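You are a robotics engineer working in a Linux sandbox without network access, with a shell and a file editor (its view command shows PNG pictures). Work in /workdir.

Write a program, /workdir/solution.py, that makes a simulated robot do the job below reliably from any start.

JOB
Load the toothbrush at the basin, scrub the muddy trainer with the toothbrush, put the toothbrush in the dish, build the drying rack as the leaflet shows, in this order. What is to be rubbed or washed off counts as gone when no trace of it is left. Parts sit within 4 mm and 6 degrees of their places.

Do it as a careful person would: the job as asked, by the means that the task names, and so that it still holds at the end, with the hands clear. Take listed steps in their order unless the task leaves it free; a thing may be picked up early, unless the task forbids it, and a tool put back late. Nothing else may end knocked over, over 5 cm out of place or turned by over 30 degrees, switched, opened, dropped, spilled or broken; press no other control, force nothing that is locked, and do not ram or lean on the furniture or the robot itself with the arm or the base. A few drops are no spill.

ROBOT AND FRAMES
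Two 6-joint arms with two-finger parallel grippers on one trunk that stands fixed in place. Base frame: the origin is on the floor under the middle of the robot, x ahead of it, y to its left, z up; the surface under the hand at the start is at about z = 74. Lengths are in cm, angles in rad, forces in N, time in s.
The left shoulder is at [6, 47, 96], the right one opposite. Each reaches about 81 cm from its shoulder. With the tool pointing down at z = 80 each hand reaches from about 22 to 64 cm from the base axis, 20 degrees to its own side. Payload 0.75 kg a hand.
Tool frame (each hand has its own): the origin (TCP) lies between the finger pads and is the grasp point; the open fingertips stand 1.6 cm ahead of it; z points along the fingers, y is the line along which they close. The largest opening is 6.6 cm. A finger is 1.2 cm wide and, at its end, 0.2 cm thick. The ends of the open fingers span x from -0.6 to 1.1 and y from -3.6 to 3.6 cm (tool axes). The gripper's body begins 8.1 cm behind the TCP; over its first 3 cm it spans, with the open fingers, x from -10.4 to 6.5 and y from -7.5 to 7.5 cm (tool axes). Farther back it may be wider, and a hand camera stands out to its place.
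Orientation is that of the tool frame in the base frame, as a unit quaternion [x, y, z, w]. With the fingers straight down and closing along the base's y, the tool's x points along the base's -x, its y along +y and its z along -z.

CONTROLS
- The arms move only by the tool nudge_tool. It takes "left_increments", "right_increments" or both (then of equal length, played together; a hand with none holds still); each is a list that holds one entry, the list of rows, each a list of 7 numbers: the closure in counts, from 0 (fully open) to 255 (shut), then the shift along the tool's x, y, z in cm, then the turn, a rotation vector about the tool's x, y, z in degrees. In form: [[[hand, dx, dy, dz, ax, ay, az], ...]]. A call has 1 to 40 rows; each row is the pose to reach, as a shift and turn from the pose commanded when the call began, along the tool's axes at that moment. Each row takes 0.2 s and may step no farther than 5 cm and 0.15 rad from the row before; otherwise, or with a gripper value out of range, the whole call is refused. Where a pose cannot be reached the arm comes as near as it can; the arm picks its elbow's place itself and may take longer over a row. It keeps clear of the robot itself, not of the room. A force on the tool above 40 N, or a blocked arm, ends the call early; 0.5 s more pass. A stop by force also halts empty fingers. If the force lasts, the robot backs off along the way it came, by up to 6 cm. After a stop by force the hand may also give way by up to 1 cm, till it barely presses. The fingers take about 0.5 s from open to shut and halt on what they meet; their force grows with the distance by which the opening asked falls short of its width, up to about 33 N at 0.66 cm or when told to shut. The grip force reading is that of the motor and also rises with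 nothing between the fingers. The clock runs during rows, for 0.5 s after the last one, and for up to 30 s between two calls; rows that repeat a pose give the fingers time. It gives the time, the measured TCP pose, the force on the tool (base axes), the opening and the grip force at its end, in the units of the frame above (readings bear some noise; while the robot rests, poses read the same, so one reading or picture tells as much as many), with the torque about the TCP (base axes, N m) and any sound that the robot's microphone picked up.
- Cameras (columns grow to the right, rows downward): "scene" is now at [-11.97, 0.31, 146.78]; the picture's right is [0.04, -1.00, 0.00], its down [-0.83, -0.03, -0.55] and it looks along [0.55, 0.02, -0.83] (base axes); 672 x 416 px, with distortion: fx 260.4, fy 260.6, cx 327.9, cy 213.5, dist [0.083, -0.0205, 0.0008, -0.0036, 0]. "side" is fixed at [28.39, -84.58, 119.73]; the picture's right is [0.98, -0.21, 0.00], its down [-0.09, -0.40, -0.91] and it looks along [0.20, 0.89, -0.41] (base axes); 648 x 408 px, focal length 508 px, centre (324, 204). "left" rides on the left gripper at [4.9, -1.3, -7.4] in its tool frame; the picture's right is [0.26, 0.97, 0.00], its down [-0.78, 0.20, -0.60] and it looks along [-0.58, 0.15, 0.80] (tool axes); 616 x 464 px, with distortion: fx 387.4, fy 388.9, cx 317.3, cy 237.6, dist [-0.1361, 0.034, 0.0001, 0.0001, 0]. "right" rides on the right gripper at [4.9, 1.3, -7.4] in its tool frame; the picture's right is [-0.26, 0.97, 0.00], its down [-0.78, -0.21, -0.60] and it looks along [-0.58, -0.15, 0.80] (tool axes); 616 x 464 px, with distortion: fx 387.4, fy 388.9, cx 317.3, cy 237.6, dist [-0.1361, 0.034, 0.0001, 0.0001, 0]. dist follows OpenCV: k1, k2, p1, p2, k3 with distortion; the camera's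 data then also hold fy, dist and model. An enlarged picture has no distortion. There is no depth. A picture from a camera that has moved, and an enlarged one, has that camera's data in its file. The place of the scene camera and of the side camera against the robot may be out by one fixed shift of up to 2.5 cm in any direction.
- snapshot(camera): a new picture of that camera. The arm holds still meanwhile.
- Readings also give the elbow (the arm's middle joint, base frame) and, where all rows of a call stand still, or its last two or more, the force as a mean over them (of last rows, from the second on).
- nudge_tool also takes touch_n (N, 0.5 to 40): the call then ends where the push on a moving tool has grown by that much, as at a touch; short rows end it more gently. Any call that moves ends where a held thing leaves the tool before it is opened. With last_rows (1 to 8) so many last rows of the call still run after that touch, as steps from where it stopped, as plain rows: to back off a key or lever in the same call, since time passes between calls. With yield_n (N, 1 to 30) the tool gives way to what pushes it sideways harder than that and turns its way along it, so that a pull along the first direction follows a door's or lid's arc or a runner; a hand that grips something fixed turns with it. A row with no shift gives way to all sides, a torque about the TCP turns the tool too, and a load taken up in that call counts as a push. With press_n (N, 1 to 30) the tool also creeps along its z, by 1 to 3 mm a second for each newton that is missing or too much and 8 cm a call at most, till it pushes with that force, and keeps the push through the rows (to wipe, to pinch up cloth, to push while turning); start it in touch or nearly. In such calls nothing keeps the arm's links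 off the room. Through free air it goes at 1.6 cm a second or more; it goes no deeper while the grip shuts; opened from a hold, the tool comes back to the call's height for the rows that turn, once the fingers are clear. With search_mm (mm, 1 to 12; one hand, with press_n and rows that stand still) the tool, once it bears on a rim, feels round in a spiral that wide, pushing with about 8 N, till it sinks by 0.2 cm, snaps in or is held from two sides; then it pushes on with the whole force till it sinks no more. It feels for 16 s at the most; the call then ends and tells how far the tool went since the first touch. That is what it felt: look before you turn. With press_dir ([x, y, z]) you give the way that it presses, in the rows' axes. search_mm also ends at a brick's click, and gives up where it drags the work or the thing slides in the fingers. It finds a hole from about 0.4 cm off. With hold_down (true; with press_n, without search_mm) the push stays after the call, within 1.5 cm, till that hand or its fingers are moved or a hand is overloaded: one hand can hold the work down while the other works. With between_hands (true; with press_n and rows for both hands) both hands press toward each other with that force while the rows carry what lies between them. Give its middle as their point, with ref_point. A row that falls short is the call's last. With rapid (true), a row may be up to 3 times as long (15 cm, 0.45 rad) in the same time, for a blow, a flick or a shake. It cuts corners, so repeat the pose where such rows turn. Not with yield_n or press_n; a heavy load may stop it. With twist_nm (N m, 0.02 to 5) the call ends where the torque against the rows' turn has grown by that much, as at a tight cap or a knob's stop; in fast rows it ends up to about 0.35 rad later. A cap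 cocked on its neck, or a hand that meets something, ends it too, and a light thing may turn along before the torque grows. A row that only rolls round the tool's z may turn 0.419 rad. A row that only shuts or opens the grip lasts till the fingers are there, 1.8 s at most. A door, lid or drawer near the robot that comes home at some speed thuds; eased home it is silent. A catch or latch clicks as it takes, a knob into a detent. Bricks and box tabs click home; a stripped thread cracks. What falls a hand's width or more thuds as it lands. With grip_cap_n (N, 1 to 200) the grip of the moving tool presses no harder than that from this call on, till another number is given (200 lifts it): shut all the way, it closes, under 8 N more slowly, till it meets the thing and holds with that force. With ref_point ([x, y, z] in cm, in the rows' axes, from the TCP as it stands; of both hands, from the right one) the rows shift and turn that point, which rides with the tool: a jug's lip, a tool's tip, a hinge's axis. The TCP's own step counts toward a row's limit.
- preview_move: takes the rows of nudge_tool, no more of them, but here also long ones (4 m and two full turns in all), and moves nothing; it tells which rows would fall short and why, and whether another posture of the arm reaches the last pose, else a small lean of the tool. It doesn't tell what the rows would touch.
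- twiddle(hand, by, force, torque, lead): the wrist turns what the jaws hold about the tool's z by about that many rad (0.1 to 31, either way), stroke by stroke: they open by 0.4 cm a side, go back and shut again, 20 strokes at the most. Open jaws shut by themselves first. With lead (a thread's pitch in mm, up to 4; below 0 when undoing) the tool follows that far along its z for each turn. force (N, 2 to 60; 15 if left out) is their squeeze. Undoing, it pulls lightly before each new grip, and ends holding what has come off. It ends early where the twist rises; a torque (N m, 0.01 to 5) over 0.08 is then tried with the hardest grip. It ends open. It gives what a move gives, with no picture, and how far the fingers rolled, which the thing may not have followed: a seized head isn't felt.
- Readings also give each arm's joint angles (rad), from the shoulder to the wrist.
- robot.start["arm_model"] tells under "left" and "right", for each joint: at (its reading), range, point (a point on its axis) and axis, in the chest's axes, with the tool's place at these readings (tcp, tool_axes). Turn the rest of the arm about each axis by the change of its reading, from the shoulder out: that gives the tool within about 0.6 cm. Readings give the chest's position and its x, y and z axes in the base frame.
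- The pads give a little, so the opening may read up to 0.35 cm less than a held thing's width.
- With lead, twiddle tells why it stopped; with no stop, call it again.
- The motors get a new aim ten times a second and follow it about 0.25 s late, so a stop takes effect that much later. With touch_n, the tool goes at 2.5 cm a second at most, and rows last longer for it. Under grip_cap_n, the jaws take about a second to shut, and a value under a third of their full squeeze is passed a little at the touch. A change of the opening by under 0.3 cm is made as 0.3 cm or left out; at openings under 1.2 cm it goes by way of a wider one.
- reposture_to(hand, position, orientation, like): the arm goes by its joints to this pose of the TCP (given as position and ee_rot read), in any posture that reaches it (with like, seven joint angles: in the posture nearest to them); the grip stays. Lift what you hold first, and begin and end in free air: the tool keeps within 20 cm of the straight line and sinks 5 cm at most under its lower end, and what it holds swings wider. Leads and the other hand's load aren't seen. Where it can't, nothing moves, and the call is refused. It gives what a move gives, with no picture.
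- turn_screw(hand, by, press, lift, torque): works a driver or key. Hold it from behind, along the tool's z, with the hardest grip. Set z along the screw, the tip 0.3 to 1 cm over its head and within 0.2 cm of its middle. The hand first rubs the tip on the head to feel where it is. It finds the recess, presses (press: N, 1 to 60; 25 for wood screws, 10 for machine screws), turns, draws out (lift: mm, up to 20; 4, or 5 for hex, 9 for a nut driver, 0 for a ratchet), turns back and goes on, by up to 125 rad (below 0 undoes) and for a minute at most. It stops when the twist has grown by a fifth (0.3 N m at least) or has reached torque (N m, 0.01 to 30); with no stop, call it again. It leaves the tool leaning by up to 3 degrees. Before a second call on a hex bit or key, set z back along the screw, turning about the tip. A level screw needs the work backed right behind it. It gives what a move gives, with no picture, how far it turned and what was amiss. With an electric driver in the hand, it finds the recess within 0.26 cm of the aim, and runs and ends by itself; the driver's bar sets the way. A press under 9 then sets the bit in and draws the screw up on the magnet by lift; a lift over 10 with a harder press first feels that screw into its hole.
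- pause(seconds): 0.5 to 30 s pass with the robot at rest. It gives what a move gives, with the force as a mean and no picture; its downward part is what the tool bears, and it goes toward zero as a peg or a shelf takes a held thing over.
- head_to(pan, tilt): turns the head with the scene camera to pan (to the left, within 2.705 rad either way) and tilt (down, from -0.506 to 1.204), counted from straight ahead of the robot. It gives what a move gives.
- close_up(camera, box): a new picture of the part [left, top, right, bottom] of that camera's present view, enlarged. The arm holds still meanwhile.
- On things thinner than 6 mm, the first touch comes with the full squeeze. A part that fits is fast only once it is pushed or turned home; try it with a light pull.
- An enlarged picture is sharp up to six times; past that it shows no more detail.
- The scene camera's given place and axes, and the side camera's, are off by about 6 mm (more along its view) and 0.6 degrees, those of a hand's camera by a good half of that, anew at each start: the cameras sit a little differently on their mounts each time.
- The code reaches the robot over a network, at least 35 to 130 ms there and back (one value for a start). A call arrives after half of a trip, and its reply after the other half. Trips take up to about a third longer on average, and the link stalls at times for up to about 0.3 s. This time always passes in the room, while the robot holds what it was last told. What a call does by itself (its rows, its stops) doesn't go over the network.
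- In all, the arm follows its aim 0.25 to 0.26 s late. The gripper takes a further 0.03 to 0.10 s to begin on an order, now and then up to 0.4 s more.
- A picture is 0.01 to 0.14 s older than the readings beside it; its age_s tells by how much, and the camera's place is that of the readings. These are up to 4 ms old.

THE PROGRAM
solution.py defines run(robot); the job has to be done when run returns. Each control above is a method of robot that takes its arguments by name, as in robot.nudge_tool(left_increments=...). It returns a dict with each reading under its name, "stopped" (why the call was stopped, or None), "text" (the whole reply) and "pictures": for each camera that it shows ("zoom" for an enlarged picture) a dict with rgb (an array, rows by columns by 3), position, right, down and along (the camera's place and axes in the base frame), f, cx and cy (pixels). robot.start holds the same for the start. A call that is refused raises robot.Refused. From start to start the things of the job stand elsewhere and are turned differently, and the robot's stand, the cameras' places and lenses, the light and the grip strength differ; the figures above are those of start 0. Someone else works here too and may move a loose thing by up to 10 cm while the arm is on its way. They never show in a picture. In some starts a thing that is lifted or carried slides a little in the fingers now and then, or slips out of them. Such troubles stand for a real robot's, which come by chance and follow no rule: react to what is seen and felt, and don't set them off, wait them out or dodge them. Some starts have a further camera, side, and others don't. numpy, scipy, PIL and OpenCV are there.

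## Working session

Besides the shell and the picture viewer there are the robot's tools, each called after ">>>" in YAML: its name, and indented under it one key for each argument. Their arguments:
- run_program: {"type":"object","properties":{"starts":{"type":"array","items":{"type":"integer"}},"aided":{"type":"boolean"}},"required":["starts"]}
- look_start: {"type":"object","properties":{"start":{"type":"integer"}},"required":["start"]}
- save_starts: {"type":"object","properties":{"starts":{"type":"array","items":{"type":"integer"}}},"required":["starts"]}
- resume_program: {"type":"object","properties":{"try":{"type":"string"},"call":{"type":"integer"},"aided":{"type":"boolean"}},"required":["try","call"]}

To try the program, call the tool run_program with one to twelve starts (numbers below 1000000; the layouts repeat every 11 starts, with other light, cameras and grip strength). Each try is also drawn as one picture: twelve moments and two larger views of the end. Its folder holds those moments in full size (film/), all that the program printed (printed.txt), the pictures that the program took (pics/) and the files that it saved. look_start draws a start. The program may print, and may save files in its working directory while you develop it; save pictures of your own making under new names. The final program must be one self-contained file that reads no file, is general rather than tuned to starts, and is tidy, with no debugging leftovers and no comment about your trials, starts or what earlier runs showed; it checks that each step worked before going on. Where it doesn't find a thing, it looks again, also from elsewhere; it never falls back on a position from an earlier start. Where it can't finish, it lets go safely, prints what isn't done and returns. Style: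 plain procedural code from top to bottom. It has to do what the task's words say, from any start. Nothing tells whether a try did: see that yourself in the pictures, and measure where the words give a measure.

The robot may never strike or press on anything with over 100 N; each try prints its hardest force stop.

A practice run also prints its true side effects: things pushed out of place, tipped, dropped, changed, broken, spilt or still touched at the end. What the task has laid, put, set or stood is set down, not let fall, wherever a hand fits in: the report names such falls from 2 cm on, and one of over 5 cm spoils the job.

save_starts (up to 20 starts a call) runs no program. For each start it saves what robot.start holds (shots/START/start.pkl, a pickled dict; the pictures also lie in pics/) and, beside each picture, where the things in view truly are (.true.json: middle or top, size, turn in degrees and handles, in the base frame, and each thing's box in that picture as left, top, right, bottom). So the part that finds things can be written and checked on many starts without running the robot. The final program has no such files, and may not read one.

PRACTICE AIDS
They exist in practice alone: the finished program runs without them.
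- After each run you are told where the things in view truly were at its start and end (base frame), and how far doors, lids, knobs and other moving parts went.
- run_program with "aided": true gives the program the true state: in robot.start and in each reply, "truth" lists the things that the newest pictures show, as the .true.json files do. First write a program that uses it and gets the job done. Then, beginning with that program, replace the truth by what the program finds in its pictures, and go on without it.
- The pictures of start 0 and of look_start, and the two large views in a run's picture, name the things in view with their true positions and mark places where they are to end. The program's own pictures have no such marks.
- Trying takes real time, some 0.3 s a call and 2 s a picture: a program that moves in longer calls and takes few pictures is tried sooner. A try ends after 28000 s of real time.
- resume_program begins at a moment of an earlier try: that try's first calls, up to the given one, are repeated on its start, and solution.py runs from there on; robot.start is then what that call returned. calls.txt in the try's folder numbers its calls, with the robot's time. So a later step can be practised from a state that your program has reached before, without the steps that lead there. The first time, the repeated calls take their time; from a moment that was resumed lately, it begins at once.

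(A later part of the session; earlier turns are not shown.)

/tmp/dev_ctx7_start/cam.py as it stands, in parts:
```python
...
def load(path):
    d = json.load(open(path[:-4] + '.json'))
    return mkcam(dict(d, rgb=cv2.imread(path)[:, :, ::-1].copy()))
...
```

View /tmp/v.png

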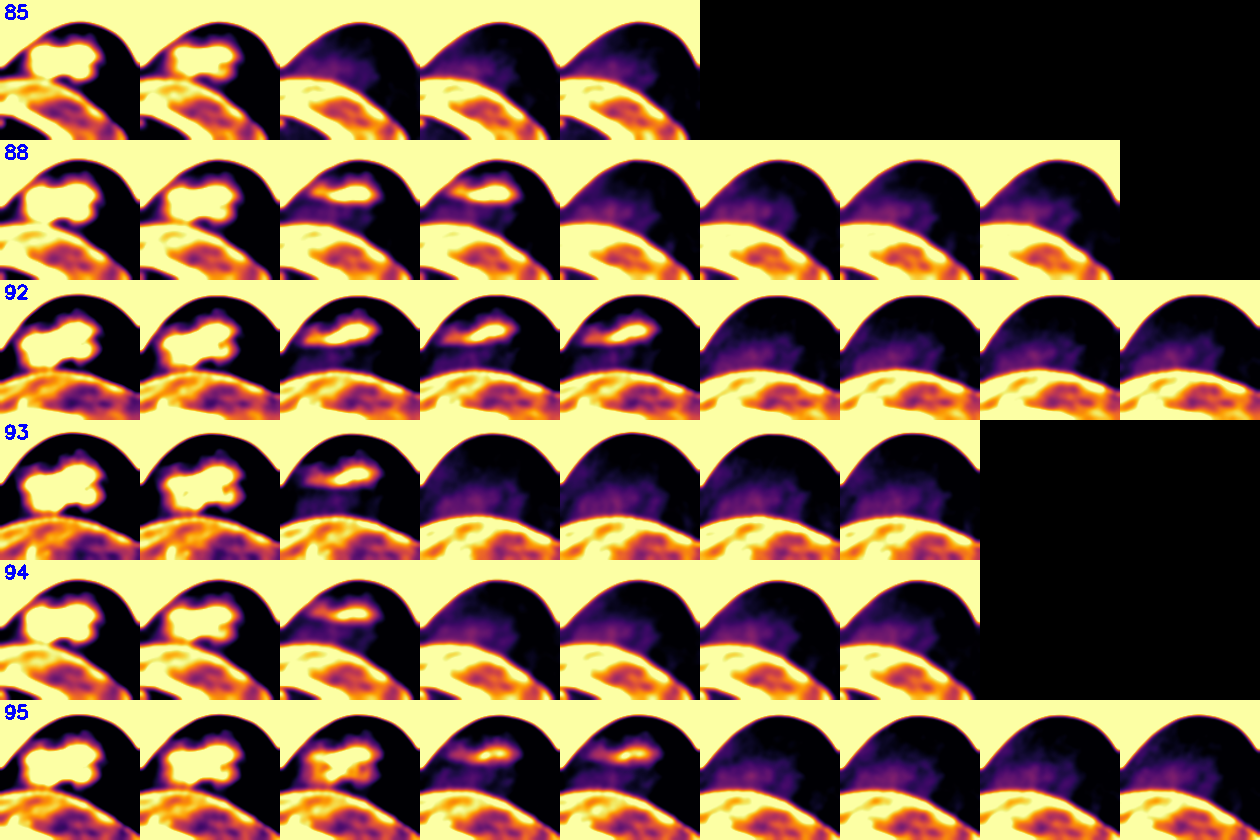

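```bash
cd /workdir/dev; python3 - <<'E'
import cv2,json,numpy as np,glob
def m(f):
    im=cv2.imread(f); h,w=im.shape[:2]; r=int(json.load(open(f[:-3]+'json'))['f']*3.2/90)
    raw=im[h//2-r:h//2+r,w//2-r:w//2+r]
    c=cv2.GaussianBlur(raw.astype(np.float32),(0,0),2.5)
    b=(c[...,2]-c[...,0])/(c[...,2]+c[...,0]); b-=np.percentile(b[r//2:-r//2,r//2:-r//2],10)
    return np.vstack([cv2.resize(np.uint8(np.clip(raw*1.4,0,255)),(280,280),interpolation=cv2.INTER_CUBIC),cv2.resize(cv2.applyColorMap(np.uint8(np.clip(b*255/0.2,0,255)),cv2.COLORMAP_INFERNO),(280,280))])
def last(s):
    fs=sorted(glob.glob('/workdir/runs/044_start%d/pics/*.png'%s),key=lambda f:int(f.split('/')[-1].split('_')[0])); kinds=[f[:-4].split('_')[-1] for f in fs]
    return fs[[i+4 for i in range(len(fs)-4) if kinds[i] in('left','right') and kinds[i+1]=='zoom' and kinds[i+2]==kinds[i] and kinds[i+3:i+5]==['zoom','zoom']][-1]]
cv2.imwrite('/tmp/v.png',np.hstack([m('/workdir/runs/044_start86/pics/100_zoom.png'),m(last(92)),m(last(95)),m(last(93))]))
E
```

```text
(no output)
```

View /tmp/v.png

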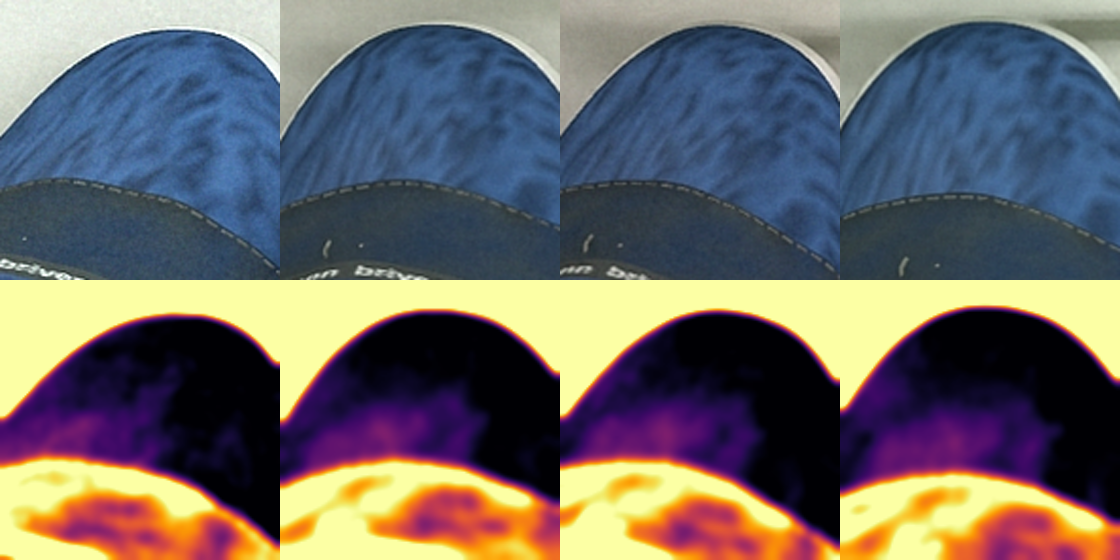

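```bash
cd /workdir/dev; python3 final.py; cd /workdir; python3 -B -c "import solution; print('ok')"; cp solution.py /tmp/solution_045.py; md5sum solution.py; diff /tmp/solution_044.py solution.py | wc -l
```

```text
1978 lines
ok
e68162b50deab2c2e2bee60e9388674e  solution.py
55
```

>>> run_program:
  starts: [86,96,97,98,99,100,101,102,103,104,105,106]

```text
start 86: the program ran to its end; ended at 2185 s after 1888 calls; force stops 0; side effects: none; picture: runs/045_start86/film.png
truly, at the start (base frame, cm): toothbrush middle [55.3, 46.2, 76.0], turned -17.0 degrees; basin middle [62.8, 29.5, 77.0], turned 56.0 degrees; muddy trainer middle [37.2, 22.4, 79.3], turned -3.0 degrees; dish top [30.5, 51.0, 74.4], turned -111.0 degrees; rack tray middle [37.0, -0.4, 75.4], turned -92.0 degrees; side frame middle [64.6, 6.1, 74.6], turned 93.0 degrees; cross rail middle [35.4, -19.7, 74.9], turned -1.0 degrees; side frame middle [62.2, -16.2, 74.6], turned 89.0 degrees; cross rail middle [34.7, -24.6, 74.9], turned 0.0 degrees; washed trainer middle [32.8, 34.3, 79.3], turned 1.0 degrees; left washed insole middle [30.4, -35.0, 75.8], turned -2.0 degrees; right washed insole middle [29.9, -46.8, 75.8], turned -2.0 degrees; insole ball middle [39.5, -35.5, 75.8], turned to -0.0 degrees (shut -50.0, open 65.0); insole toe middle [44.7, -36.0, 75.8], turned to 0.0 degrees (shut -50.0, open 65.0); insole rest middle [36.6, -41.2, 74.8], turned -92.0 degrees
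truly, at the end (base frame, cm): toothbrush middle [30.6, 51.0, 74.9], turned -21.0 degrees; basin middle [62.8, 29.5, 77.0], turned 56.0 degrees; muddy trainer middle [36.7, -5.2, 80.2], turned -3.0 degrees; dish top [30.5, 51.0, 74.4], turned -111.0 degrees; rack tray middle [37.1, -0.3, 75.4], turned -92.0 degrees; side frame middle [65.4, 6.2, 74.6], turned 96.0 degrees; cross rail middle [35.4, -19.7, 74.9], turned -1.0 degrees; side frame middle [60.7, -30.3, 74.6], turned 1.0 degrees; cross rail middle [34.7, -24.6, 74.9], turned 0.0 degrees; washed trainer middle [37.4, 6.3, 80.2], turned -1.0 degrees; left washed insole middle [30.4, -35.0, 75.8], turned -2.0 degrees; right washed insole middle [29.9, -46.8, 75.8], turned -2.0 degrees; dish middle [30.5, 51.0, 74.8], turned -111.0 degrees; insole ball middle [39.0, -47.0, 75.8], turned to -0.0 degrees (shut -50.0, open 65.0); insole toe middle [44.3, -46.9, 75.8], turned to 0.0 degrees (shut -50.0, open 65.0); insole rest middle [36.6, -41.2, 74.8], turned -92.0 degrees
truly, parts that move: insole ball turns from -50 (shut) to 65 (open) degrees: -0 at the start, -0 to -0 on the way, -0 at the end; insole toe turns from -50 (shut) to 65 (open) degrees: 0 at the start, 0 to 0 on the way, 0 at the end; insole ball turns from -50 (shut) to 65 (open) degrees: -0 at the start, -0 to -0 on the way, -0 at the end; insole ball turns from -50 (shut) to 65 (open) degrees: -0 at the start, -0 to -0 on the way, -0 at the end; insole toe turns from -50 (shut) to 65 (open) degrees: 0 at the start, 0 to 0 on the way, 0 at the end; insole toe turns from -50 (shut) to 65 (open) degrees: 0 at the start, 0 to 0 on the way, 0 at the end
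Trying again: the right trainer isn't seen where it should be
Trying again: the right trainer isn't seen where it should be
Trying again: the right trainer isn't seen where it should be
Trying again: the right trainer isn't seen where it should be
Trying again: the right trainer has slipped out of the fingers
Trying again: the left trainer isn't seen where it should be
Trying again: the left trainer isn't seen where it should be
Trying again: the left trainer isn't seen where it should be
Trying again: the frame1 has slipped out of the fingers
Trying again: the frame1 doesn't go in
Trying again: the frame1 doesn't go in
Trying again: the frame1 doesn't go in
Trying again: the frame1 doesn't go in
Trying again: the frame1 doesn't go in
Trying again: the frame1 doesn't go in
Trying again: the frame1 doesn't go in
Trying again: the frame1 doesn't go in
Trying again: the frame1 doesn't go in
Trying again: the frame1 has slipped out of the fingers
Not done: placing the right trainer, placing the frame1, placing the frame2, placing the rail2, placing the rail1, placing the left insole, placing the right insole

start 96: the program ran to its end; ended at 703 s after 523 calls; force stops 0; side effects: none; picture: runs/045_start96/film.png
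truly, at the start (base frame, cm): toothbrush middle [62.8, 51.1, 76.0], turned 27.0 degrees; basin middle [76.1, 32.0, 77.0], turned -11.0 degrees; muddy trainer middle [42.5, 28.6, 79.3], turned -3.0 degrees; dish top [35.5, 56.1, 74.4], turned -91.0 degrees; rack tray middle [41.6, 4.0, 75.4], turned -92.0 degrees; side frame middle [67.0, 10.7, 74.6], turned 90.0 degrees; cross rail middle [41.0, -14.0, 74.9], turned 0.0 degrees; side frame middle [66.3, -11.5, 74.6], turned 89.0 degrees; cross rail middle [41.0, -19.0, 74.9], turned 0.0 degrees; washed trainer middle [40.0, 40.5, 79.3], turned 0.0 degrees; left washed insole middle [28.4, -26.7, 75.8], turned -7.0 degrees; right washed insole middle [27.0, -38.4, 75.8], turned -7.0 degrees; insole ball middle [37.4, -28.0, 75.8], turned to -0.0 degrees (shut -50.0, open 65.0); insole toe middle [42.6, -28.9, 75.8], turned to 0.0 degrees (shut -50.0, open 65.0); insole rest middle [34.1, -33.4, 74.8], turned -97.0 degrees; dish middle [35.5, 56.1, 74.8], turned -91.0 degrees
truly, at the end (base frame, cm): toothbrush middle [35.5, 56.3, 74.9], turned 180.0 degrees; basin middle [76.1, 32.0, 77.0], turned -11.0 degrees; muddy trainer middle [41.4, -1.7, 80.2], turned -3.0 degrees; dish top [35.5, 56.1, 74.4], turned -91.0 degrees; rack tray middle [41.6, 4.0, 75.4], turned -92.0 degrees; side frame middle [42.1, 17.2, 82.6], turned 88.0 degrees; cross rail middle [47.6, 3.9, 90.2], turned 88.0 degrees; side frame middle [41.2, -9.2, 82.6], turned -92.0 degrees; cross rail middle [35.6, 4.3, 90.2], turned 88.0 degrees; washed trainer middle [41.8, 9.8, 80.2], turned -1.0 degrees; left washed insole middle [37.0, 9.9, 91.0], turned -2.0 degrees; right washed insole middle [36.7, -1.7, 91.0], turned -2.0 degrees;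 dish middle [35.5, 56.1, 74.8], turned -91.0 degrees; insole rest middle [34.1, -33.4, 74.8], turned -97.0 degrees
truly, parts that move: insole ball turns from -50 (shut) to 65 (open) degrees: -0 at the start, -14.6 to 1 on the way, -14.6 at the end; insole toe turns from -50 (shut) to 65 (open) degrees: 0 at the start, -3.4 to 0 on the way, -3.2 at the end; insole ball turns from -50 (shut) to 65 (open) degrees: -0 at the start, -0 to 1 on the way, 1 at the end; insole ball turns from -50 (shut) to 65 (open) degrees: -0 at the start, -0 to -0 on the way, -0 at the end; insole toe turns from -50 (shut) to 65 (open) degrees: 0 at the start, 0 to 0 on the way, 0 at the end; insole toe turns from -50 (shut) to 65 (open) degrees: 0 at the start, 0 to 0 on the way, 0 at the end; insole ball turns from -50 (shut) to 65 (open) degrees: -14.7 at the start, -14.7 to -14.7 on the way, -14.7 at the end; insole ball turns from -50 (shut) to 65 (open) degrees: 1 at the start, 1 to 1 on the way, 1 at the end
All done.

start 97: the program ran to its end; ended at 694 s after 536 calls; force stops 0; side effects: none; picture: runs/045_start97/film.png
truly, at the start (base frame, cm): toothbrush middle [55.3, 46.2, 76.0], turned -17.0 degrees; basin middle [62.8, 29.5, 77.0], turned 56.0 degrees; muddy trainer middle [37.2, 22.4, 79.3], turned -3.0 degrees; dish top [30.5, 51.0, 74.4], turned -111.0 degrees; rack tray middle [37.0, -0.4, 75.4], turned -92.0 degrees; side frame middle [64.6, 6.1, 74.6], turned 93.0 degrees; cross rail middle [35.4, -19.7, 74.9], turned -1.0 degrees; side frame middle [62.2, -16.2, 74.6], turned 89.0 degrees; cross rail middle [34.7, -24.6, 74.9], turned 0.0 degrees; washed trainer middle [32.8, 34.3, 79.3], turned 1.0 degrees; left washed insole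 middle [30.4, -35.0, 75.8], turned -2.0 degrees; right washed insole middle [29.9, -46.8, 75.8], turned -2.0 degrees; dish middle [30.5, 51.0, 74.8], turned -111.0 degrees; brush rest middle [53.5, 46.8, 75.1], turned -107.0 degrees; insole ball middle [39.5, -35.5, 75.8], turned to -0.0 degrees (shut -50.0, open 65.0)
truly, at the end (base frame, cm): toothbrush middle [30.5, 51.0, 74.9], turned -21.0 degrees; basin middle [62.8, 29.5, 77.0], turned 56.0 degrees; muddy trainer middle [36.8, -5.8, 80.2], turned -2.0 degrees; dish top [30.5, 51.0, 74.4], turned -111.0 degrees; rack tray middle [37.0, -0.4, 75.4], turned -92.0 degrees; side frame middle [37.6, 12.8, 82.6], turned 88.0 degrees; cross rail middle [43.0, -0.6, 90.2], turned -92.0 degrees; side frame middle [36.6, -13.6, 82.6], turned -92.0 degrees; cross rail middle [31.1, -0.2, 90.2], turned 88.0 degrees; washed trainer middle [37.2, 5.2, 80.2], turned -2.0 degrees; left washed insole middle [32.5, 5.6, 91.0], turned -2.0 degrees; right washed insole middle [32.1, -6.0, 91.0], turned -2.0 degrees; dish middle [30.5, 51.0, 74.8], turned -111.0 degrees; insole rest middle [36.6, -41.2, 74.8], turned -92.0 degrees; brush rest middle [53.4, 46.9, 75.1], turned -107.0 degrees
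truly, parts that move: insole ball turns from -50 (shut) to 65 (open) degrees: -0 at the start, -14.8 to 2.3 on the way, -14.6 at the end; insole toe turns from -50 (shut) to 65 (open) degrees: 0 at the start, -3.3 to 0.4 on the way, -3.2 at the end; insole ball turns from -50 (shut) to 65 (open) degrees: -0 at the start, -0 to -0 on the way, -0 at the end; insole ball turns from -50 (shut) to 65 (open) degrees: -0 at the start, -0 to -0 on the way, -0 at the end; insole toe turns from -50 (shut) to 65 (open) degrees: 0 at the start, 0 to 0 on the way, 0 at the end; insole toe turns from -50 (shut) to 65 (open) degrees: 0 at the start, 0 to 0 on the way, 0 at the end; insole ball turns from -50 (shut) to 65 (open) degrees: -0.6 at the start, -0.6 to -0.6 on the way, -0.6 at the end; insole ball turns from -50 (shut) to 65 (open) degrees: -14.7 at the start, -14.7 to -14.7 on the way, -14.7 at the end
All done.

start 98: the program ran to its end; ended at 735 s after 533 calls; force stops 0; side effects: none; picture: runs/045_start98/film.png
truly, at the start (base frame, cm): toothbrush middle [62.4, 43.5, 76.0], turned -9.0 degrees; basin middle [65.1, 30.2, 77.0], turned 80.0 degrees; muddy trainer middle [36.7, 23.4, 79.3], turned -4.0 degrees; dish top [30.5, 50.5, 74.4], turned -76.0 degrees; rack tray middle [36.2, -0.7, 75.4], turned -87.0 degrees; side frame middle [65.3, 8.5, 74.6], turned 90.0 degrees; cross rail middle [36.0, -19.0, 74.9], turned 0.0 degrees; side frame middle [61.7, -14.4, 74.6], turned 91.0 degrees; cross rail middle [37.8, -26.8, 74.9], turned 0.0 degrees; washed trainer middle [36.8, 35.8, 79.3], turned -1.0 degrees; left washed insole middle [44.5, -34.0, 75.8], turned -6.0 degrees; right washed insole middle [43.3, -45.8, 75.8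], turned -6.0 degrees; dish middle [30.5, 50.5, 74.8], turned -76.0 degrees; insole ball middle [53.5, -35.1, 75.8], turned to -0.0 degrees (shut -50.0, open 65.0); brush rest middle [60.5, 43.8, 75.1], turned -99.0 degrees
truly, at the end (base frame, cm): toothbrush middle [30.7, 50.6, 74.9], turned 14.0 degrees; basin middle [65.1, 30.2, 77.0], turned 80.0 degrees; muddy trainer middle [36.6, -6.2, 80.2], turned 3.0 degrees; dish top [30.5, 50.5, 74.4], turned -76.0 degrees; rack tray middle [36.2, -0.7, 75.4], turned -87.0 degrees; side frame middle [35.5, 12.5, 82.6], turned 93.0 degrees; cross rail middle [42.1, -0.3, 90.2], turned -87.0 degrees; side frame middle [36.9, -13.8, 82.6], turned -87.0 degrees; cross rail middle [30.3, -1.0, 90.2], turned 93.0 degrees; washed trainer middle [36.0, 5.1, 80.2], turned 4.0 degrees; left washed insole middle [31.0, 5.0, 91.0], turned 3.0 degrees; right washed insole middle [31.9, -6.8, 91.0], turned 3.0 degrees; dish middle [30.5, 50.5, 74.8], turned -76.0 degrees
truly, parts that move: insole ball turns from -50 (shut) to 65 (open) degrees: -0 at the start, -14.6 to 1.7 on the way, -14.6 at the end; insole ball turns from -50 (shut) to 65 (open) degrees: -0 at the start, -0 to -0 on the way, -0 at the end; insole toe turns from -50 (shut) to 65 (open) degrees: 0 at the start, -3.6 to 0 on the way, -3.2 at the end; insole ball turns from -50 (shut) to 65 (open) degrees: -0 at the start, -0 to -0 on the way, -0 at the end; insole toe turns from -50 (shut) to 65 (open) degrees: 0 at the start, 0 to 0 on the way, 0 at the end; insole toe turns from -50 (shut) to 65 (open) degrees: 0 at the start, 0 to 0 on the way, 0 at the end; insole ball turns from -50 (shut) to 65 (open) degrees: 0 at the start, 0 to 0 on the way, 0 at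 the end; insole ball turns from -50 (shut) to 65 (open) degrees: -14.7 at the start, -14.7 to -14.7 on the way, -14.7 at the end
All done.

start 99: the program ran to its end; ended at 784 s after 575 calls; force stops 0; side effects: none; picture: runs/045_start99/film.png
truly, at the start (base frame, cm): toothbrush middle [51.9, 53.9, 76.0], turned 5.0 degrees; basin middle [67.3, 40.6, 77.0], turned -162.0 degrees; muddy trainer middle [35.5, 33.7, 79.3], turned 3.0 degrees; dish top [34.3, 61.7, 74.4], turned -88.0 degrees; rack tray middle [33.9, 10.9, 75.4], turned -89.0 degrees; side frame middle [63.0, 18.8, 74.6], turned 88.0 degrees; cross rail middle [37.3, -8.7, 74.9], turned -2.0 degrees; side frame middle [61.8, -2.9, 74.6], turned 92.0 degrees; cross rail middle [38.0, -15.4, 74.9], turned 0.0 degrees; washed trainer middle [35.0, 45.5, 79.3], turned 0.0 degrees; left washed insole middle [35.8, -23.7, 75.8], turned 1.0 degrees; right washed insole middle [36.0, -35.5, 75.8], turned 1.0 degrees; insole ball middle [44.9, -23.7, 75.8], turned to -0.0 degrees (shut -50.0, open 65.0); brush rest middle [50.0, 53.7, 75.1], turned -85.0 degrees; insole toe middle [50.2, -24.0, 75.8], turned to 0.0 degrees (shut -50.0, open 65.0); insole rest middle [42.4, -29.5, 74.8], turned -89.0 degrees
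truly, at the end (base frame, cm): toothbrush middle [34.2, 61.8, 74.9], turned 2.0 degrees; basin middle [67.3, 40.6, 77.0], turned -162.0 degrees; muddy trainer middle [34.0, 5.4, 80.2], turned 2.0 degrees; dish top [34.3, 61.7, 74.4], turned -88.0 degrees; rack tray middle [33.9, 10.9, 75.4], turned -89.0 degrees; side frame middle [33.6, 24.1, 82.6], turned 91.0 degrees; cross rail middle [39.9, 11.2, 90.2], turned -89.0 degrees; side frame middle [34.2, -2.3, 82.6], turned -89.0 degrees; cross rail middle [28.0, 10.9, 90.2], turned 91.0 degrees; washed trainer middle [33.9, 16.6, 80.2], turned 2.0 degrees; left washed insole middle [29.0, 16.6, 91.0], turned 2.0 degrees; right washed insole middle [29.2, 4.8, 91.0], turned 2.0 degrees; dish middle [34.3, 61.7, 74.8], turned -88.0 degrees; brush rest middle [50.0, 53.7, 75.1], turned -85.0 degrees
truly, parts that move: insole ball turns from -50 (shut) to 65 (open) degrees: -0 at the start, -14.9 to 3.3 on the way, -14.7 at the end; insole toe turns from -50 (shut) to 65 (open) degrees: 0 at the start, -3.6 to 0.5 on the way, -3.3 at the end; insole ball turns from -50 (shut) to 65 (open) degrees: -0 at the start, -0 to -0 on the way, -0 at the end; insole ball turns from -50 (shut) to 65 (open) degrees: -0 at the start, -0 to -0 on the way, -0 at the end; insole toe turns from -50 (shut) to 65 (open) degrees: 0 at the start, 0 to 0 on the way, 0 at the end; insole toe turns from -50 (shut) to 65 (open) degrees: 0 at the start, 0 to 0 on the way, 0 at the end; insole ball turns from -50 (shut) to 65 (open) degrees: -0.2 at the start, -0.2 to -0.2 on the way, -0.2 at the end; insole ball turns from -50 (shut) to 65 (open) degrees: -14.6 at the start, -14.6 to -14.6 on the way, -14.6 at the end
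Trying again: the frame2 has been moved
All done.

start 100: the program ran to its end; ended at 727 s after 542 calls; force stops 0; side effects: none; picture: runs/045_start100/film.png
truly, at the start (base frame, cm): toothbrush middle [58.1, 48.1, 76.0], turned -14.0 degrees; basin middle [71.8, 30.3, 77.0], turned -158.0 degrees; muddy trainer middle [45.7, 23.5, 79.3], turned 5.0 degrees; dish top [34.8, 50.7, 74.4], turned -90.0 degrees; rack tray middle [40.0, -0.5, 75.4], turned -90.0 degrees; side frame middle [64.9, 6.9, 74.6], turned 89.0 degrees; cross rail middle [38.8, -19.5, 74.9], turned -1.0 degrees; side frame middle [66.1, -18.7, 74.6], turned 87.0 degrees; cross rail middle [41.2, -25.3, 74.9], turned 1.0 degrees; washed trainer middle [40.0, 35.5, 79.3], turned 0.0 degrees; left washed insole middle [44.9, -35.8, 75.8], turned 3.0 degrees; right washed insole middle [45.5, -47.6, 75.8], turned 3.0 degrees; dish middle [34.8, 50.7, 74.8], turned -90.0 degrees; brush rest middle [56.2, 48.6, 75.1], turned -104.0 degrees
truly, at the end (base frame, cm): toothbrush middle [34.7, 50.8, 74.9], turned -180.0 degrees; basin middle [71.8, 30.3, 77.0], turned -158.0 degrees; muddy trainer middle [40.1, -6.2, 80.2], turned 1.0 degrees; dish top [34.8, 50.7, 74.4], turned -90.0 degrees; rack tray middle [40.0, -0.6, 75.4], turned -89.0 degrees; side frame middle [39.9, 12.6, 82.6], turned 91.0 degrees; cross rail middle [46.0, -0.7, 90.2], turned 91.0 degrees; side frame middle [40.2, -13.8, 82.6], turned -89.0 degrees; cross rail middle [34.1, -0.4, 90.2], turned 91.0 degrees; washed trainer middle [40.0, 5.1, 80.2], turned 1.0 degrees; left washed insole middle [35.1, 5.2, 91.0], turned 1.0 degrees; right washed insole middle [35.3, -6.5, 91.0],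 turned 0.0 degrees; dish middle [34.8, 50.7, 74.8], turned -90.0 degrees
truly, parts that move: insole ball turns from -50 (shut) to 65 (open) degrees: -0 at the start, -14.6 to 1.8 on the way, -14.6 at the end; insole ball turns from -50 (shut) to 65 (open) degrees: -0 at the start, -0 to -0 on the way, -0 at the end; insole toe turns from -50 (shut) to 65 (open) degrees: 0 at the start, -3.6 to 0.4 on the way, -3.2 at the end; insole ball turns from -50 (shut) to 65 (open) degrees: -0 at the start, -0 to -0 on the way, -0 at the end; insole toe turns from -50 (shut) to 65 (open) degrees: 0 at the start, 0 to 0 on the way, 0 at the end; insole toe turns from -50 (shut) to 65 (open) degrees: 0 at the start, 0 to 0 on the way, 0 at the end; insole ball turns from -50 (shut) to 65 (open) degrees: -0 at the start, -0 to -0 on the way, -0 at the end; insole ball turns from -50 (shut) to 65 (open) degrees: -0 at the start, -0 to -0 on the way, -0 at the end
All done.

start 101: the program ran to its end; ended at 946 s after 654 calls; force stops 0; side effects: none; picture: runs/045_start101/film.png
truly, at the start (base frame, cm): toothbrush middle [66.1, 49.8, 76.0], turned 18.0 degrees; basin middle [65.3, 29.2, 77.0], turned 82.0 degrees; muddy trainer middle [38.1, 26.1, 79.3], turned -1.0 degrees; dish top [36.4, 51.3, 74.4], turned -89.0 degrees; rack tray middle [42.3, 4.1, 75.4], turned -90.0 degrees; side frame middle [67.7, 9.7, 74.6], turned 97.0 degrees; cross rail middle [40.7, -14.8, 74.9], turned -3.0 degrees; side frame middle [66.3, -11.9, 74.6], turned 89.0 degrees; cross rail middle [40.3, -20.7, 74.9], turned 1.0 degrees; washed trainer middle [38.0, 39.0, 79.3], turned 4.0 degrees; left washed insole middle [37.9, -34.0, 75.8], turned 22.0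 degrees; right washed insole middle [42.5, -44.9, 75.8], turned 22.0 degrees; dish middle [36.4, 51.3, 74.8], turned -89.0 degrees; insole ball middle [46.4, -30.7, 75.8], turned to -0.0 degrees (shut -50.0, open 65.0); insole toe middle [51.4, -29.0, 75.8], turned to 0.0 degrees (shut -50.0, open 65.0); brush rest middle [64.3, 49.2, 75.1], turned -72.0 degrees
truly, at the end (base frame, cm): toothbrush middle [36.5, 51.6, 74.9], turned -178.0 degrees; basin middle [65.3, 29.2, 77.0], turned 82.0 degrees; muddy trainer middle [42.4, -1.4, 80.2], turned 1.0 degrees; dish top [36.4, 51.4, 74.4], turned -89.0 degrees; rack tray middle [42.3, 4.1, 75.4], turned -90.0 degrees; side frame middle [42.3, 17.3, 82.6], turned 90.0 degrees; cross rail middle [48.3, 4.3, 90.2], turned 90.0 degrees; side frame middle [42.4, -9.1, 82.6], turned -90.0 degrees; cross rail middle [36.3, 4.0, 90.2], turned 90.0 degrees; washed trainer middle [42.2, 9.8, 80.2], turned 3.0 degrees; left washed insole middle [37.5, 9.9, 91.0], turned 0.0 degrees; right washed insole middle [37.6, -1.8, 91.0], turned 0.0 degrees; dish middle [36.4, 51.4, 74.8], turned -89.0 degrees
truly, parts that move: insole ball turns from -50 (shut) to 65 (open) degrees: -0 at the start, -15 to 4.6 on the way, -12.5 at the end; insole toe turns from -50 (shut) to 65 (open) degrees: 0 at the start, -3.5 to 0.4 on the way, -2.1 at the end; insole ball turns from -50 (shut) to 65 (open) degrees: -0 at the start, -0 to 1.1 on the way, 1.1 at the end; insole ball turns from -50 (shut) to 65 (open) degrees: -0 at the start, -0 to -0 on the way, -0 at the end; insole toe turns from -50 (shut) to 65 (open) degrees: 0 at the start, 0 to 0 on the way, 0 at the end; insole toe turns from -50 (shut) to 65 (open) degrees: 0 at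 the start, 0 to 0 on the way, 0 at the end; insole ball turns from -50 (shut) to 65 (open) degrees: -14.6 at the start, -14.6 to -14.6 on the way, -14.6 at the end; insole toe turns from -50 (shut) to 65 (open) degrees: -3.1 at the start, -3.1 to -3.1 on the way, -3.1 at the end
Trying again: the left trainer has slipped out of the fingers
Trying again: the left trainer is not found
All done.

start 102: the program ran to its end; ended at 775 s after 548 calls; force stops 0; side effects: none; picture: runs/045_start102/film.png
truly, at the start (base frame, cm): toothbrush middle [59.8, 50.1, 76.0], turned 4.0 degrees; basin middle [74.9, 34.0, 77.0], turned -52.0 degrees; muddy trainer middle [47.5, 27.0, 79.3], turned 6.0 degrees; dish top [35.9, 53.8, 74.4], turned -79.0 degrees; rack tray middle [43.0, 4.3, 75.4], turned -90.0 degrees; side frame middle [67.1, 10.4, 74.6], turned 88.0 degrees; cross rail middle [38.2, -14.2, 74.9], turned 3.0 degrees; side frame middle [67.0, -9.2, 74.6], turned 90.0 degrees; cross rail middle [42.1, -20.5, 74.9], turned 2.0 degrees; washed trainer middle [40.4, 40.5, 79.3], turned -1.0 degrees; left washed insole middle [33.1, -32.1, 75.8], turned 14.0 degrees; right washed insole middle [36.0, -43.6, 75.8], turned 14.0 degrees; insole ball middle [42.0, -30.1, 75.8], turned to -0.0 degrees (shut -50.0, open 65.0); insole toe middle [47.1, -29.1, 75.8], turned to 0.0 degrees (shut -50.0, open 65.0); insole rest middle [40.8, -36.3, 74.8], turned -76.0 degrees; dish middle [35.9, 53.8, 74.8], turned -79.0 degrees
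truly, at the end (base frame, cm): toothbrush middle [35.9, 53.7, 74.9], turned 5.0 degrees; basin middle [74.9, 34.0, 77.0], turned -52.0 degrees; muddy trainer middle [43.1, -1.3, 80.2], turned 0.0 degrees; dish top [35.9, 53.8, 74.4], turned -79.0 degrees; rack tray middle [43.0, 4.3, 75.4], turned -90.0 degrees; side frame middle [43.0, 17.5, 82.6], turned 90.0 degrees; cross rail middle [49.1, 4.5, 90.2], turned 90.0 degrees; side frame middle [43.0, -8.9, 82.6], turned -90.0 degrees; cross rail middle [37.1, 4.5, 90.2], turned 90.0 degrees; washed trainer middle [43.0, 9.8, 80.2], turned 0.0 degrees; left washed insole middle [38.1, 10.2, 91.0], turned 0.0 degrees; right washed insole middle [38.2, -1.5, 91.0], turned 0.0 degrees; dish middle [35.9, 53.8, 74.8], turned -79.0 degrees; insole rest middle [40.8, -36.3, 74.8], turned -76.0 degrees
truly, parts that move: insole ball turns from -50 (shut) to 65 (open) degrees: -0 at the start, -14.8 to 1.7 on the way, -14.8 at the end; insole toe turns from -50 (shut) to 65 (open) degrees: 0 at the start, -3.8 to 0.3 on the way, -3.3 at the end; insole ball turns from -50 (shut) to 65 (open) degrees: -0 at the start, -0 to -0 on the way, -0 at the end; insole ball turns from -50 (shut) to 65 (open) degrees: -0 at the start, -0 to -0 on the way, -0 at the end; insole toe turns from -50 (shut) to 65 (open) degrees: 0 at the start, 0 to 0 on the way, 0 at the end; insole toe turns from -50 (shut) to 65 (open) degrees: 0 at the start, 0 to 0 on the way, 0 at the end; insole ball turns from -50 (shut) to 65 (open) degrees: 1.5 at the start, 1.5 to 1.5 on the way, 1.5 at the end; insole ball turns from -50 (shut) to 65 (open) degrees: -14.7 at the start, -14.7 to -14.7 on the way, -14.7 at the end
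Trying again: the left trainer isn't seen where it should be
All done.

start 103: the program ran to its end; ended at 838 s after 631 calls; force stops 0; side effects: none; picture: runs/045_start103/film.png
truly, at the start (base frame, cm): toothbrush middle [59.7, 52.5, 76.0], turned -1.0 degrees; basin middle [70.9, 37.2, 77.0], turned 155.0 degrees; muddy trainer middle [32.8, 31.4, 79.3], turned 11.0 degrees; dish top [30.3, 61.6, 74.4], turned -97.0 degrees; rack tray middle [35.5, 5.3, 75.4], turned -89.0 degrees; side frame middle [62.0, 15.4, 74.6], turned 102.0 degrees; cross rail middle [42.3, -45.4, 74.9], turned 172.0 degrees; side frame middle [63.5, -7.1, 74.6], turned 85.0 degrees; cross rail middle [36.3, -14.0, 74.9], turned 0.0 degrees; washed trainer middle [33.9, 45.5, 79.3], turned -1.0 degrees; left washed insole middle [31.4, -21.7, 75.8], turned -1.0 degrees; right washed insole middle [31.2, -33.5, 75.8], turned -1.0 degrees; insole ball middle [40.4, -22.0, 75.8], turned to -0.0 degrees (shut -50.0, open 65.0); insole toe middle [45.7, -22.4, 75.8], turned to 0.0 degrees (shut -50.0, open 65.0); insole rest middle [37.8, -27.7, 74.8], turned -91.0 degrees; insole ball middle [40.3, -33.5, 75.8], turned to -0.0 degrees (shut -50.0, open 65.0)
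truly, at the end (base frame, cm): toothbrush middle [30.5, 61.6, 74.9], turned 174.0 degrees; basin middle [70.9, 37.2, 77.0], turned 155.0 degrees; muddy trainer middle [35.6, -0.1, 80.2], turned 2.0 degrees; dish top [30.3, 61.6, 74.4], turned -97.0 degrees; rack tray middle [35.5, 5.3, 75.4], turned -89.0 degrees; side frame middle [35.3, 18.5, 82.6], turned 91.0 degrees; cross rail middle [29.5, 5.1, 90.2], turned 91.0 degrees; side frame middle [35.8, -7.9, 82.6], turned -89.0 degrees; cross rail middle [41.5, 5.6, 90.2], turned -89.0 degrees; washed trainer middle [35.4, 11.1, 80.2], turned 2.0 degrees; left washed insole middle [30.6, 11.0, 91.0], turned 1.0 degrees; right washed insole middle [30.9, -0.6, 91.0], turned 1.0 degrees; dish middle [30.3, 61.6, 74.8], turned -97.0 degrees
truly, parts that move: insole ball turns from -50 (shut) to 65 (open) degrees: -0 at the start, -0 to -0 on the way, -0 at the end; insole toe turns from -50 (shut) to 65 (open) degrees: 0 at the start, -3.6 to 0.4 on the way, -3.3 at the end; insole ball turns from -50 (shut) to 65 (open) degrees: -0 at the start, -0 to -0 on the way, -0 at the end; insole ball turns from -50 (shut) to 65 (open) degrees: -0 at the start, -15 to 5 on the way, -14.7 at the end; insole toe turns from -50 (shut) to 65 (open) degrees: 0 at the start, 0 to 0 on the way, 0 at the end; insole toe turns from -50 (shut) to 65 (open) degrees: 0 at the start, 0 to 0 on the way, 0 at the end; insole ball turns from -50 (shut) to 65 (open) degrees: 0.2 at the start, 0.2 to 0.2 on the way, 0.2 at the end; insole ball turns from -50 (shut) to 65 (open) degrees: -14.7 at the start, -14.7 to -14.7 on the way, -14.7 at the end
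All done.

start 104: the program ran to its end; ended at 766 s after 572 calls; force stops 0; side effects: none; picture: runs/045_start104/film.png
truly, at the start (base frame, cm): toothbrush middle [52.9, 36.1, 76.0], turned -17.0 degrees; basin middle [72.7, 20.8, 77.0], turned -34.0 degrees; muddy trainer middle [32.5, 14.2, 79.3], turned 0.0 degrees; dish top [31.5, 37.5, 74.4], turned -90.0 degrees; rack tray middle [35.2, -10.9, 75.4], turned -87.0 degrees; side frame middle [61.4, -0.7, 74.6], turned 99.0 degrees; cross rail middle [35.4, -29.5, 74.9], turned 0.0 degrees; side frame middle [62.8, -21.1, 74.6], turned 86.0 degrees; cross rail middle [40.2, -35.6, 74.9], turned 5.0 degrees; washed trainer middle [36.4, 25.6, 79.3], turned 1.0 degrees; left washed insole middle [42.0, -45.7, 75.8], turned 8.0 degrees; right washed insole middle [43.6, -57.4, 75.8], turned 8.0 degrees; dish middle [31.5, 37.5, 74.8], turned -90.0 degrees; brush rest middle [51.0, 36.7, 75.1], turned -107.0 degrees
truly, at the end (base frame, cm): toothbrush middle [31.6, 37.5, 74.9], turned 0.0 degrees; basin middle [72.7, 20.8, 77.0], turned -34.0 degrees; muddy trainer middle [35.5, -16.4, 80.2], turned 2.0 degrees; dish top [31.5, 37.5, 74.4], turned -90.0 degrees; rack tray middle [35.2, -10.8, 75.4], turned -87.0 degrees; side frame middle [34.7, 2.4, 82.7], turned 93.0 degrees; cross rail middle [41.3, -10.5, 90.2], turned -87.0 degrees; side frame middle [35.8, -24.0, 82.6], turned -87.0 degrees; cross rail middle [29.3, -11.3, 90.2], turned 93.0 degrees; washed trainer middle [35.0, -5.1, 80.2], turned 3.0 degrees; left washed insole middle [30.2, -5.2, 91.0], turned 3.0 degrees; right washed insole middle [30.8, -16.8, 91.0], turned 3.0 degrees; dish middle [31.5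, 37.5, 74.8], turned -90.0 degrees; insole rest middle [49.2, -50.7, 74.8], turned -82.0 degrees
truly, parts that move: insole ball turns from -50 (shut) to 65 (open) degrees: -0 at the start, -0 to -0 on the way, -0 at the end; insole ball turns from -50 (shut) to 65 (open) degrees: -0 at the start, -0 to -0 on the way, -0 at the end; insole ball turns from -50 (shut) to 65 (open) degrees: -0 at the start, -14.9 to 1.8 on the way, -14.7 at the end; insole toe turns from -50 (shut) to 65 (open) degrees: 0 at the start, -3.7 to 0 on the way, -3.3 at the end; insole toe turns from -50 (shut) to 65 (open) degrees: 0 at the start, 0 to 0 on the way, 0 at the end; insole toe turns from -50 (shut) to 65 (open) degrees: 0 at the start, 0 to 0 on the way, 0 at the end; insole ball turns from -50 (shut) to 65 (open) degrees: 1.5 at the start, 1.5 to 1.5 on the way, 1.5 at the end; insole ball turns from -50 (shut) to 65 (open) degrees: -14.7 at the start, -14.7 to -14.7 on the way, -14.7 at the end
All done.

start 105: the program ran to its end; ended at 726 s after 543 calls; force stops 0; side effects: none; picture: runs/045_start105/film.png
truly, at the start (base frame, cm): toothbrush middle [63.8, 50.6, 76.0], turned -22.0 degrees; basin middle [77.2, 32.4, 77.0], turned 102.0 degrees; muddy trainer middle [39.1, 29.2, 79.3], turned 1.0 degrees; dish top [35.5, 55.1, 74.4], turned -97.0 degrees; rack tray middle [39.4, 6.2, 75.4], turned -88.0 degrees; side frame middle [66.6, 12.4, 74.6], turned 90.0 degrees; cross rail middle [38.1, -13.6, 74.9], turned 0.0 degrees; side frame middle [66.4, -7.9, 74.6], turned 99.0 degrees; cross rail middle [38.4, -19.8, 74.9], turned -1.0 degrees; washed trainer middle [38.5, 40.8, 79.3], turned 0.0 degrees; left washed insole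 middle [44.4, -28.7, 75.8], turned -32.0 degrees; right washed insole middle [38.2, -38.7, 75.8], turned -32.0 degrees; dish middle [35.5, 55.1, 74.8], turned -97.0 degrees; brush rest middle [62.0, 51.4, 75.1], turned -112.0 degrees; insole ball middle [52.0, -33.6, 75.8], turned to -0.0 degrees (shut -50.0, open 65.0); insole rest middle [46.8, -37.2, 74.8], turned -122.0 degrees
truly, at the end (base frame, cm): toothbrush middle [35.5, 55.1, 74.9], turned 173.0 degrees; basin middle [77.2, 32.4, 77.0], turned 102.0 degrees; muddy trainer middle [39.7, 0.8, 80.2], turned 2.0 degrees; dish top [35.5, 55.1, 74.4], turned -97.0 degrees; rack tray middle [39.5, 6.3, 75.4], turned -89.0 degrees; side frame middle [39.2, 19.5, 82.6], turned 91.0 degrees; cross rail middle [45.4, 6.6, 90.2], turned -89.0 degrees; side frame middle [39.8, -6.9, 82.6], turned -89.0 degrees; cross rail middle [33.5, 6.1, 90.2], turned 91.0 degrees; washed trainer middle [39.3, 12.0, 80.2], turned 3.0 degrees; left washed insole middle [34.4, 12.0, 91.0], turned 1.0 degrees; right washed insole middle [34.9, 0.4, 91.0], turned 1.0 degrees; dish middle [35.5, 55.1, 74.8], turned -97.0 degrees
truly, parts that move: insole ball turns from -50 (shut) to 65 (open) degrees: -0 at the start, -14.9 to 1.3 on the way, -14.6 at the end; insole toe turns from -50 (shut) to 65 (open) degrees: 0 at the start, -3.4 to 0 on the way, -3.2 at the end; insole ball turns from -50 (shut) to 65 (open) degrees: -0 at the start, -0 to 0.5 on the way, 0.5 at the end; insole ball turns from -50 (shut) to 65 (open) degrees: -0 at the start, -0 to -0 on the way, -0 at the end; insole toe turns from -50 (shut) to 65 (open) degrees: 0 at the start, 0 to 0 on the way, 0 at the end; insole toe turns from -50 (shut) to 65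 (open) degrees: 0 at the start, 0 to 0 on the way, 0 at the end; insole ball turns from -50 (shut) to 65 (open) degrees: -14.6 at the start, -14.6 to -14.6 on the way, -14.6 at the end; insole ball turns from -50 (shut) to 65 (open) degrees: 1.3 at the start, 1.3 to 2 on the way, 2 at the end
All done.

start 106: the program ran to its end; ended at 665 s after 492 calls; force stops 0; side effects: none; picture: runs/045_start106/film.png
truly, at the start (base frame, cm): toothbrush middle [55.1, 45.2, 76.0], turned 5.0 degrees; basin middle [72.6, 29.4, 77.0], turned -94.0 degrees; muddy trainer middle [34.4, 22.2, 79.3], turned -2.0 degrees; dish top [31.3, 47.2, 74.4], turned -93.0 degrees; rack tray middle [34.7, 0.0, 75.4], turned -91.0 degrees; side frame middle [60.6, 8.0, 74.6], turned 101.0 degrees; cross rail middle [36.2, -18.5, 74.9], turned 0.0 degrees; side frame middle [61.5, -16.5, 74.6], turned 86.0 degrees; cross rail middle [35.4, -23.5, 74.9], turned 0.0 degrees; washed trainer middle [40.3, 35.0, 79.3], turned -5.0 degrees; left washed insole middle [29.8, -31.4, 75.8], turned -11.0 degrees; right washed insole middle [27.6, -43.0, 75.8], turned -11.0 degrees; insole ball middle [38.7, -33.3, 75.8], turned to -0.0 degrees (shut -50.0, open 65.0); insole toe middle [43.8, -34.6, 75.8], turned to 0.0 degrees (shut -50.0, open 65.0); dish middle [31.3, 47.2, 74.8], turned -93.0 degrees; insole rest middle [35.1, -38.5, 74.8], turned -101.0 degrees
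truly, at the end (base frame, cm): toothbrush middle [31.3, 47.3, 74.9], turned 3.0 degrees; basin middle [72.6, 29.4, 77.0], turned -94.0 degrees; muddy trainer middle [34.5, -5.8, 80.2], turned -2.0 degrees; dish top [31.3, 47.2, 74.4], turned -93.0 degrees; rack tray middle [34.7, 0.0, 75.4], turned -91.0 degrees; side frame middle [35.1, 13.2, 82.6], turned 89.0 degrees; cross rail middle [40.8, 0.0, 90.2], turned -91.0 degrees; side frame middle [34.5, -13.2, 82.6], turned -91.0 degrees; cross rail middle [28.8, 0.3, 90.2], turned 89.0 degrees; washed trainer middle [35.0, 5.8, 80.2], turned -1.0 degrees; left washed insole middle [29.9, 5.9, 91.0], turned -2.0 degrees; right washed insole middle [29.8, -5.7, 91.0], turned -1.0 degrees; dish middle [31.3, 47.2, 74.8], turned -93.0 degrees; insole rest middle [35.0, -38.5, 74.8], turned -101.0 degrees
truly, parts that move: insole ball turns from -50 (shut) to 65 (open) degrees: -0 at the start, -14.6 to 11.6 on the way, -14.6 at the end; insole toe turns from -50 (shut) to 65 (open) degrees: 0 at the start, -3.7 to 0 on the way, -3.2 at the end; insole ball turns from -50 (shut) to 65 (open) degrees: -0 at the start, -0 to -0 on the way, -0 at the end; insole ball turns from -50 (shut) to 65 (open) degrees: -0 at the start, -0 to -0 on the way, -0 at the end; insole toe turns from -50 (shut) to 65 (open) degrees: 0 at the start, 0 to 0 on the way, 0 at the end; insole toe turns from -50 (shut) to 65 (open) degrees: 0 at the start, 0 to 0 on the way, 0 at the end; insole ball turns from -50 (shut) to 65 (open) degrees: 0.1 at the start, 0.1 to 0.1 on the way, 0.1 at the end; insole ball turns from -50 (shut) to 65 (open) degrees: -14.6 at the start, -14.6 to -14.6 on the way, -14.6 at the end
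All done.
```

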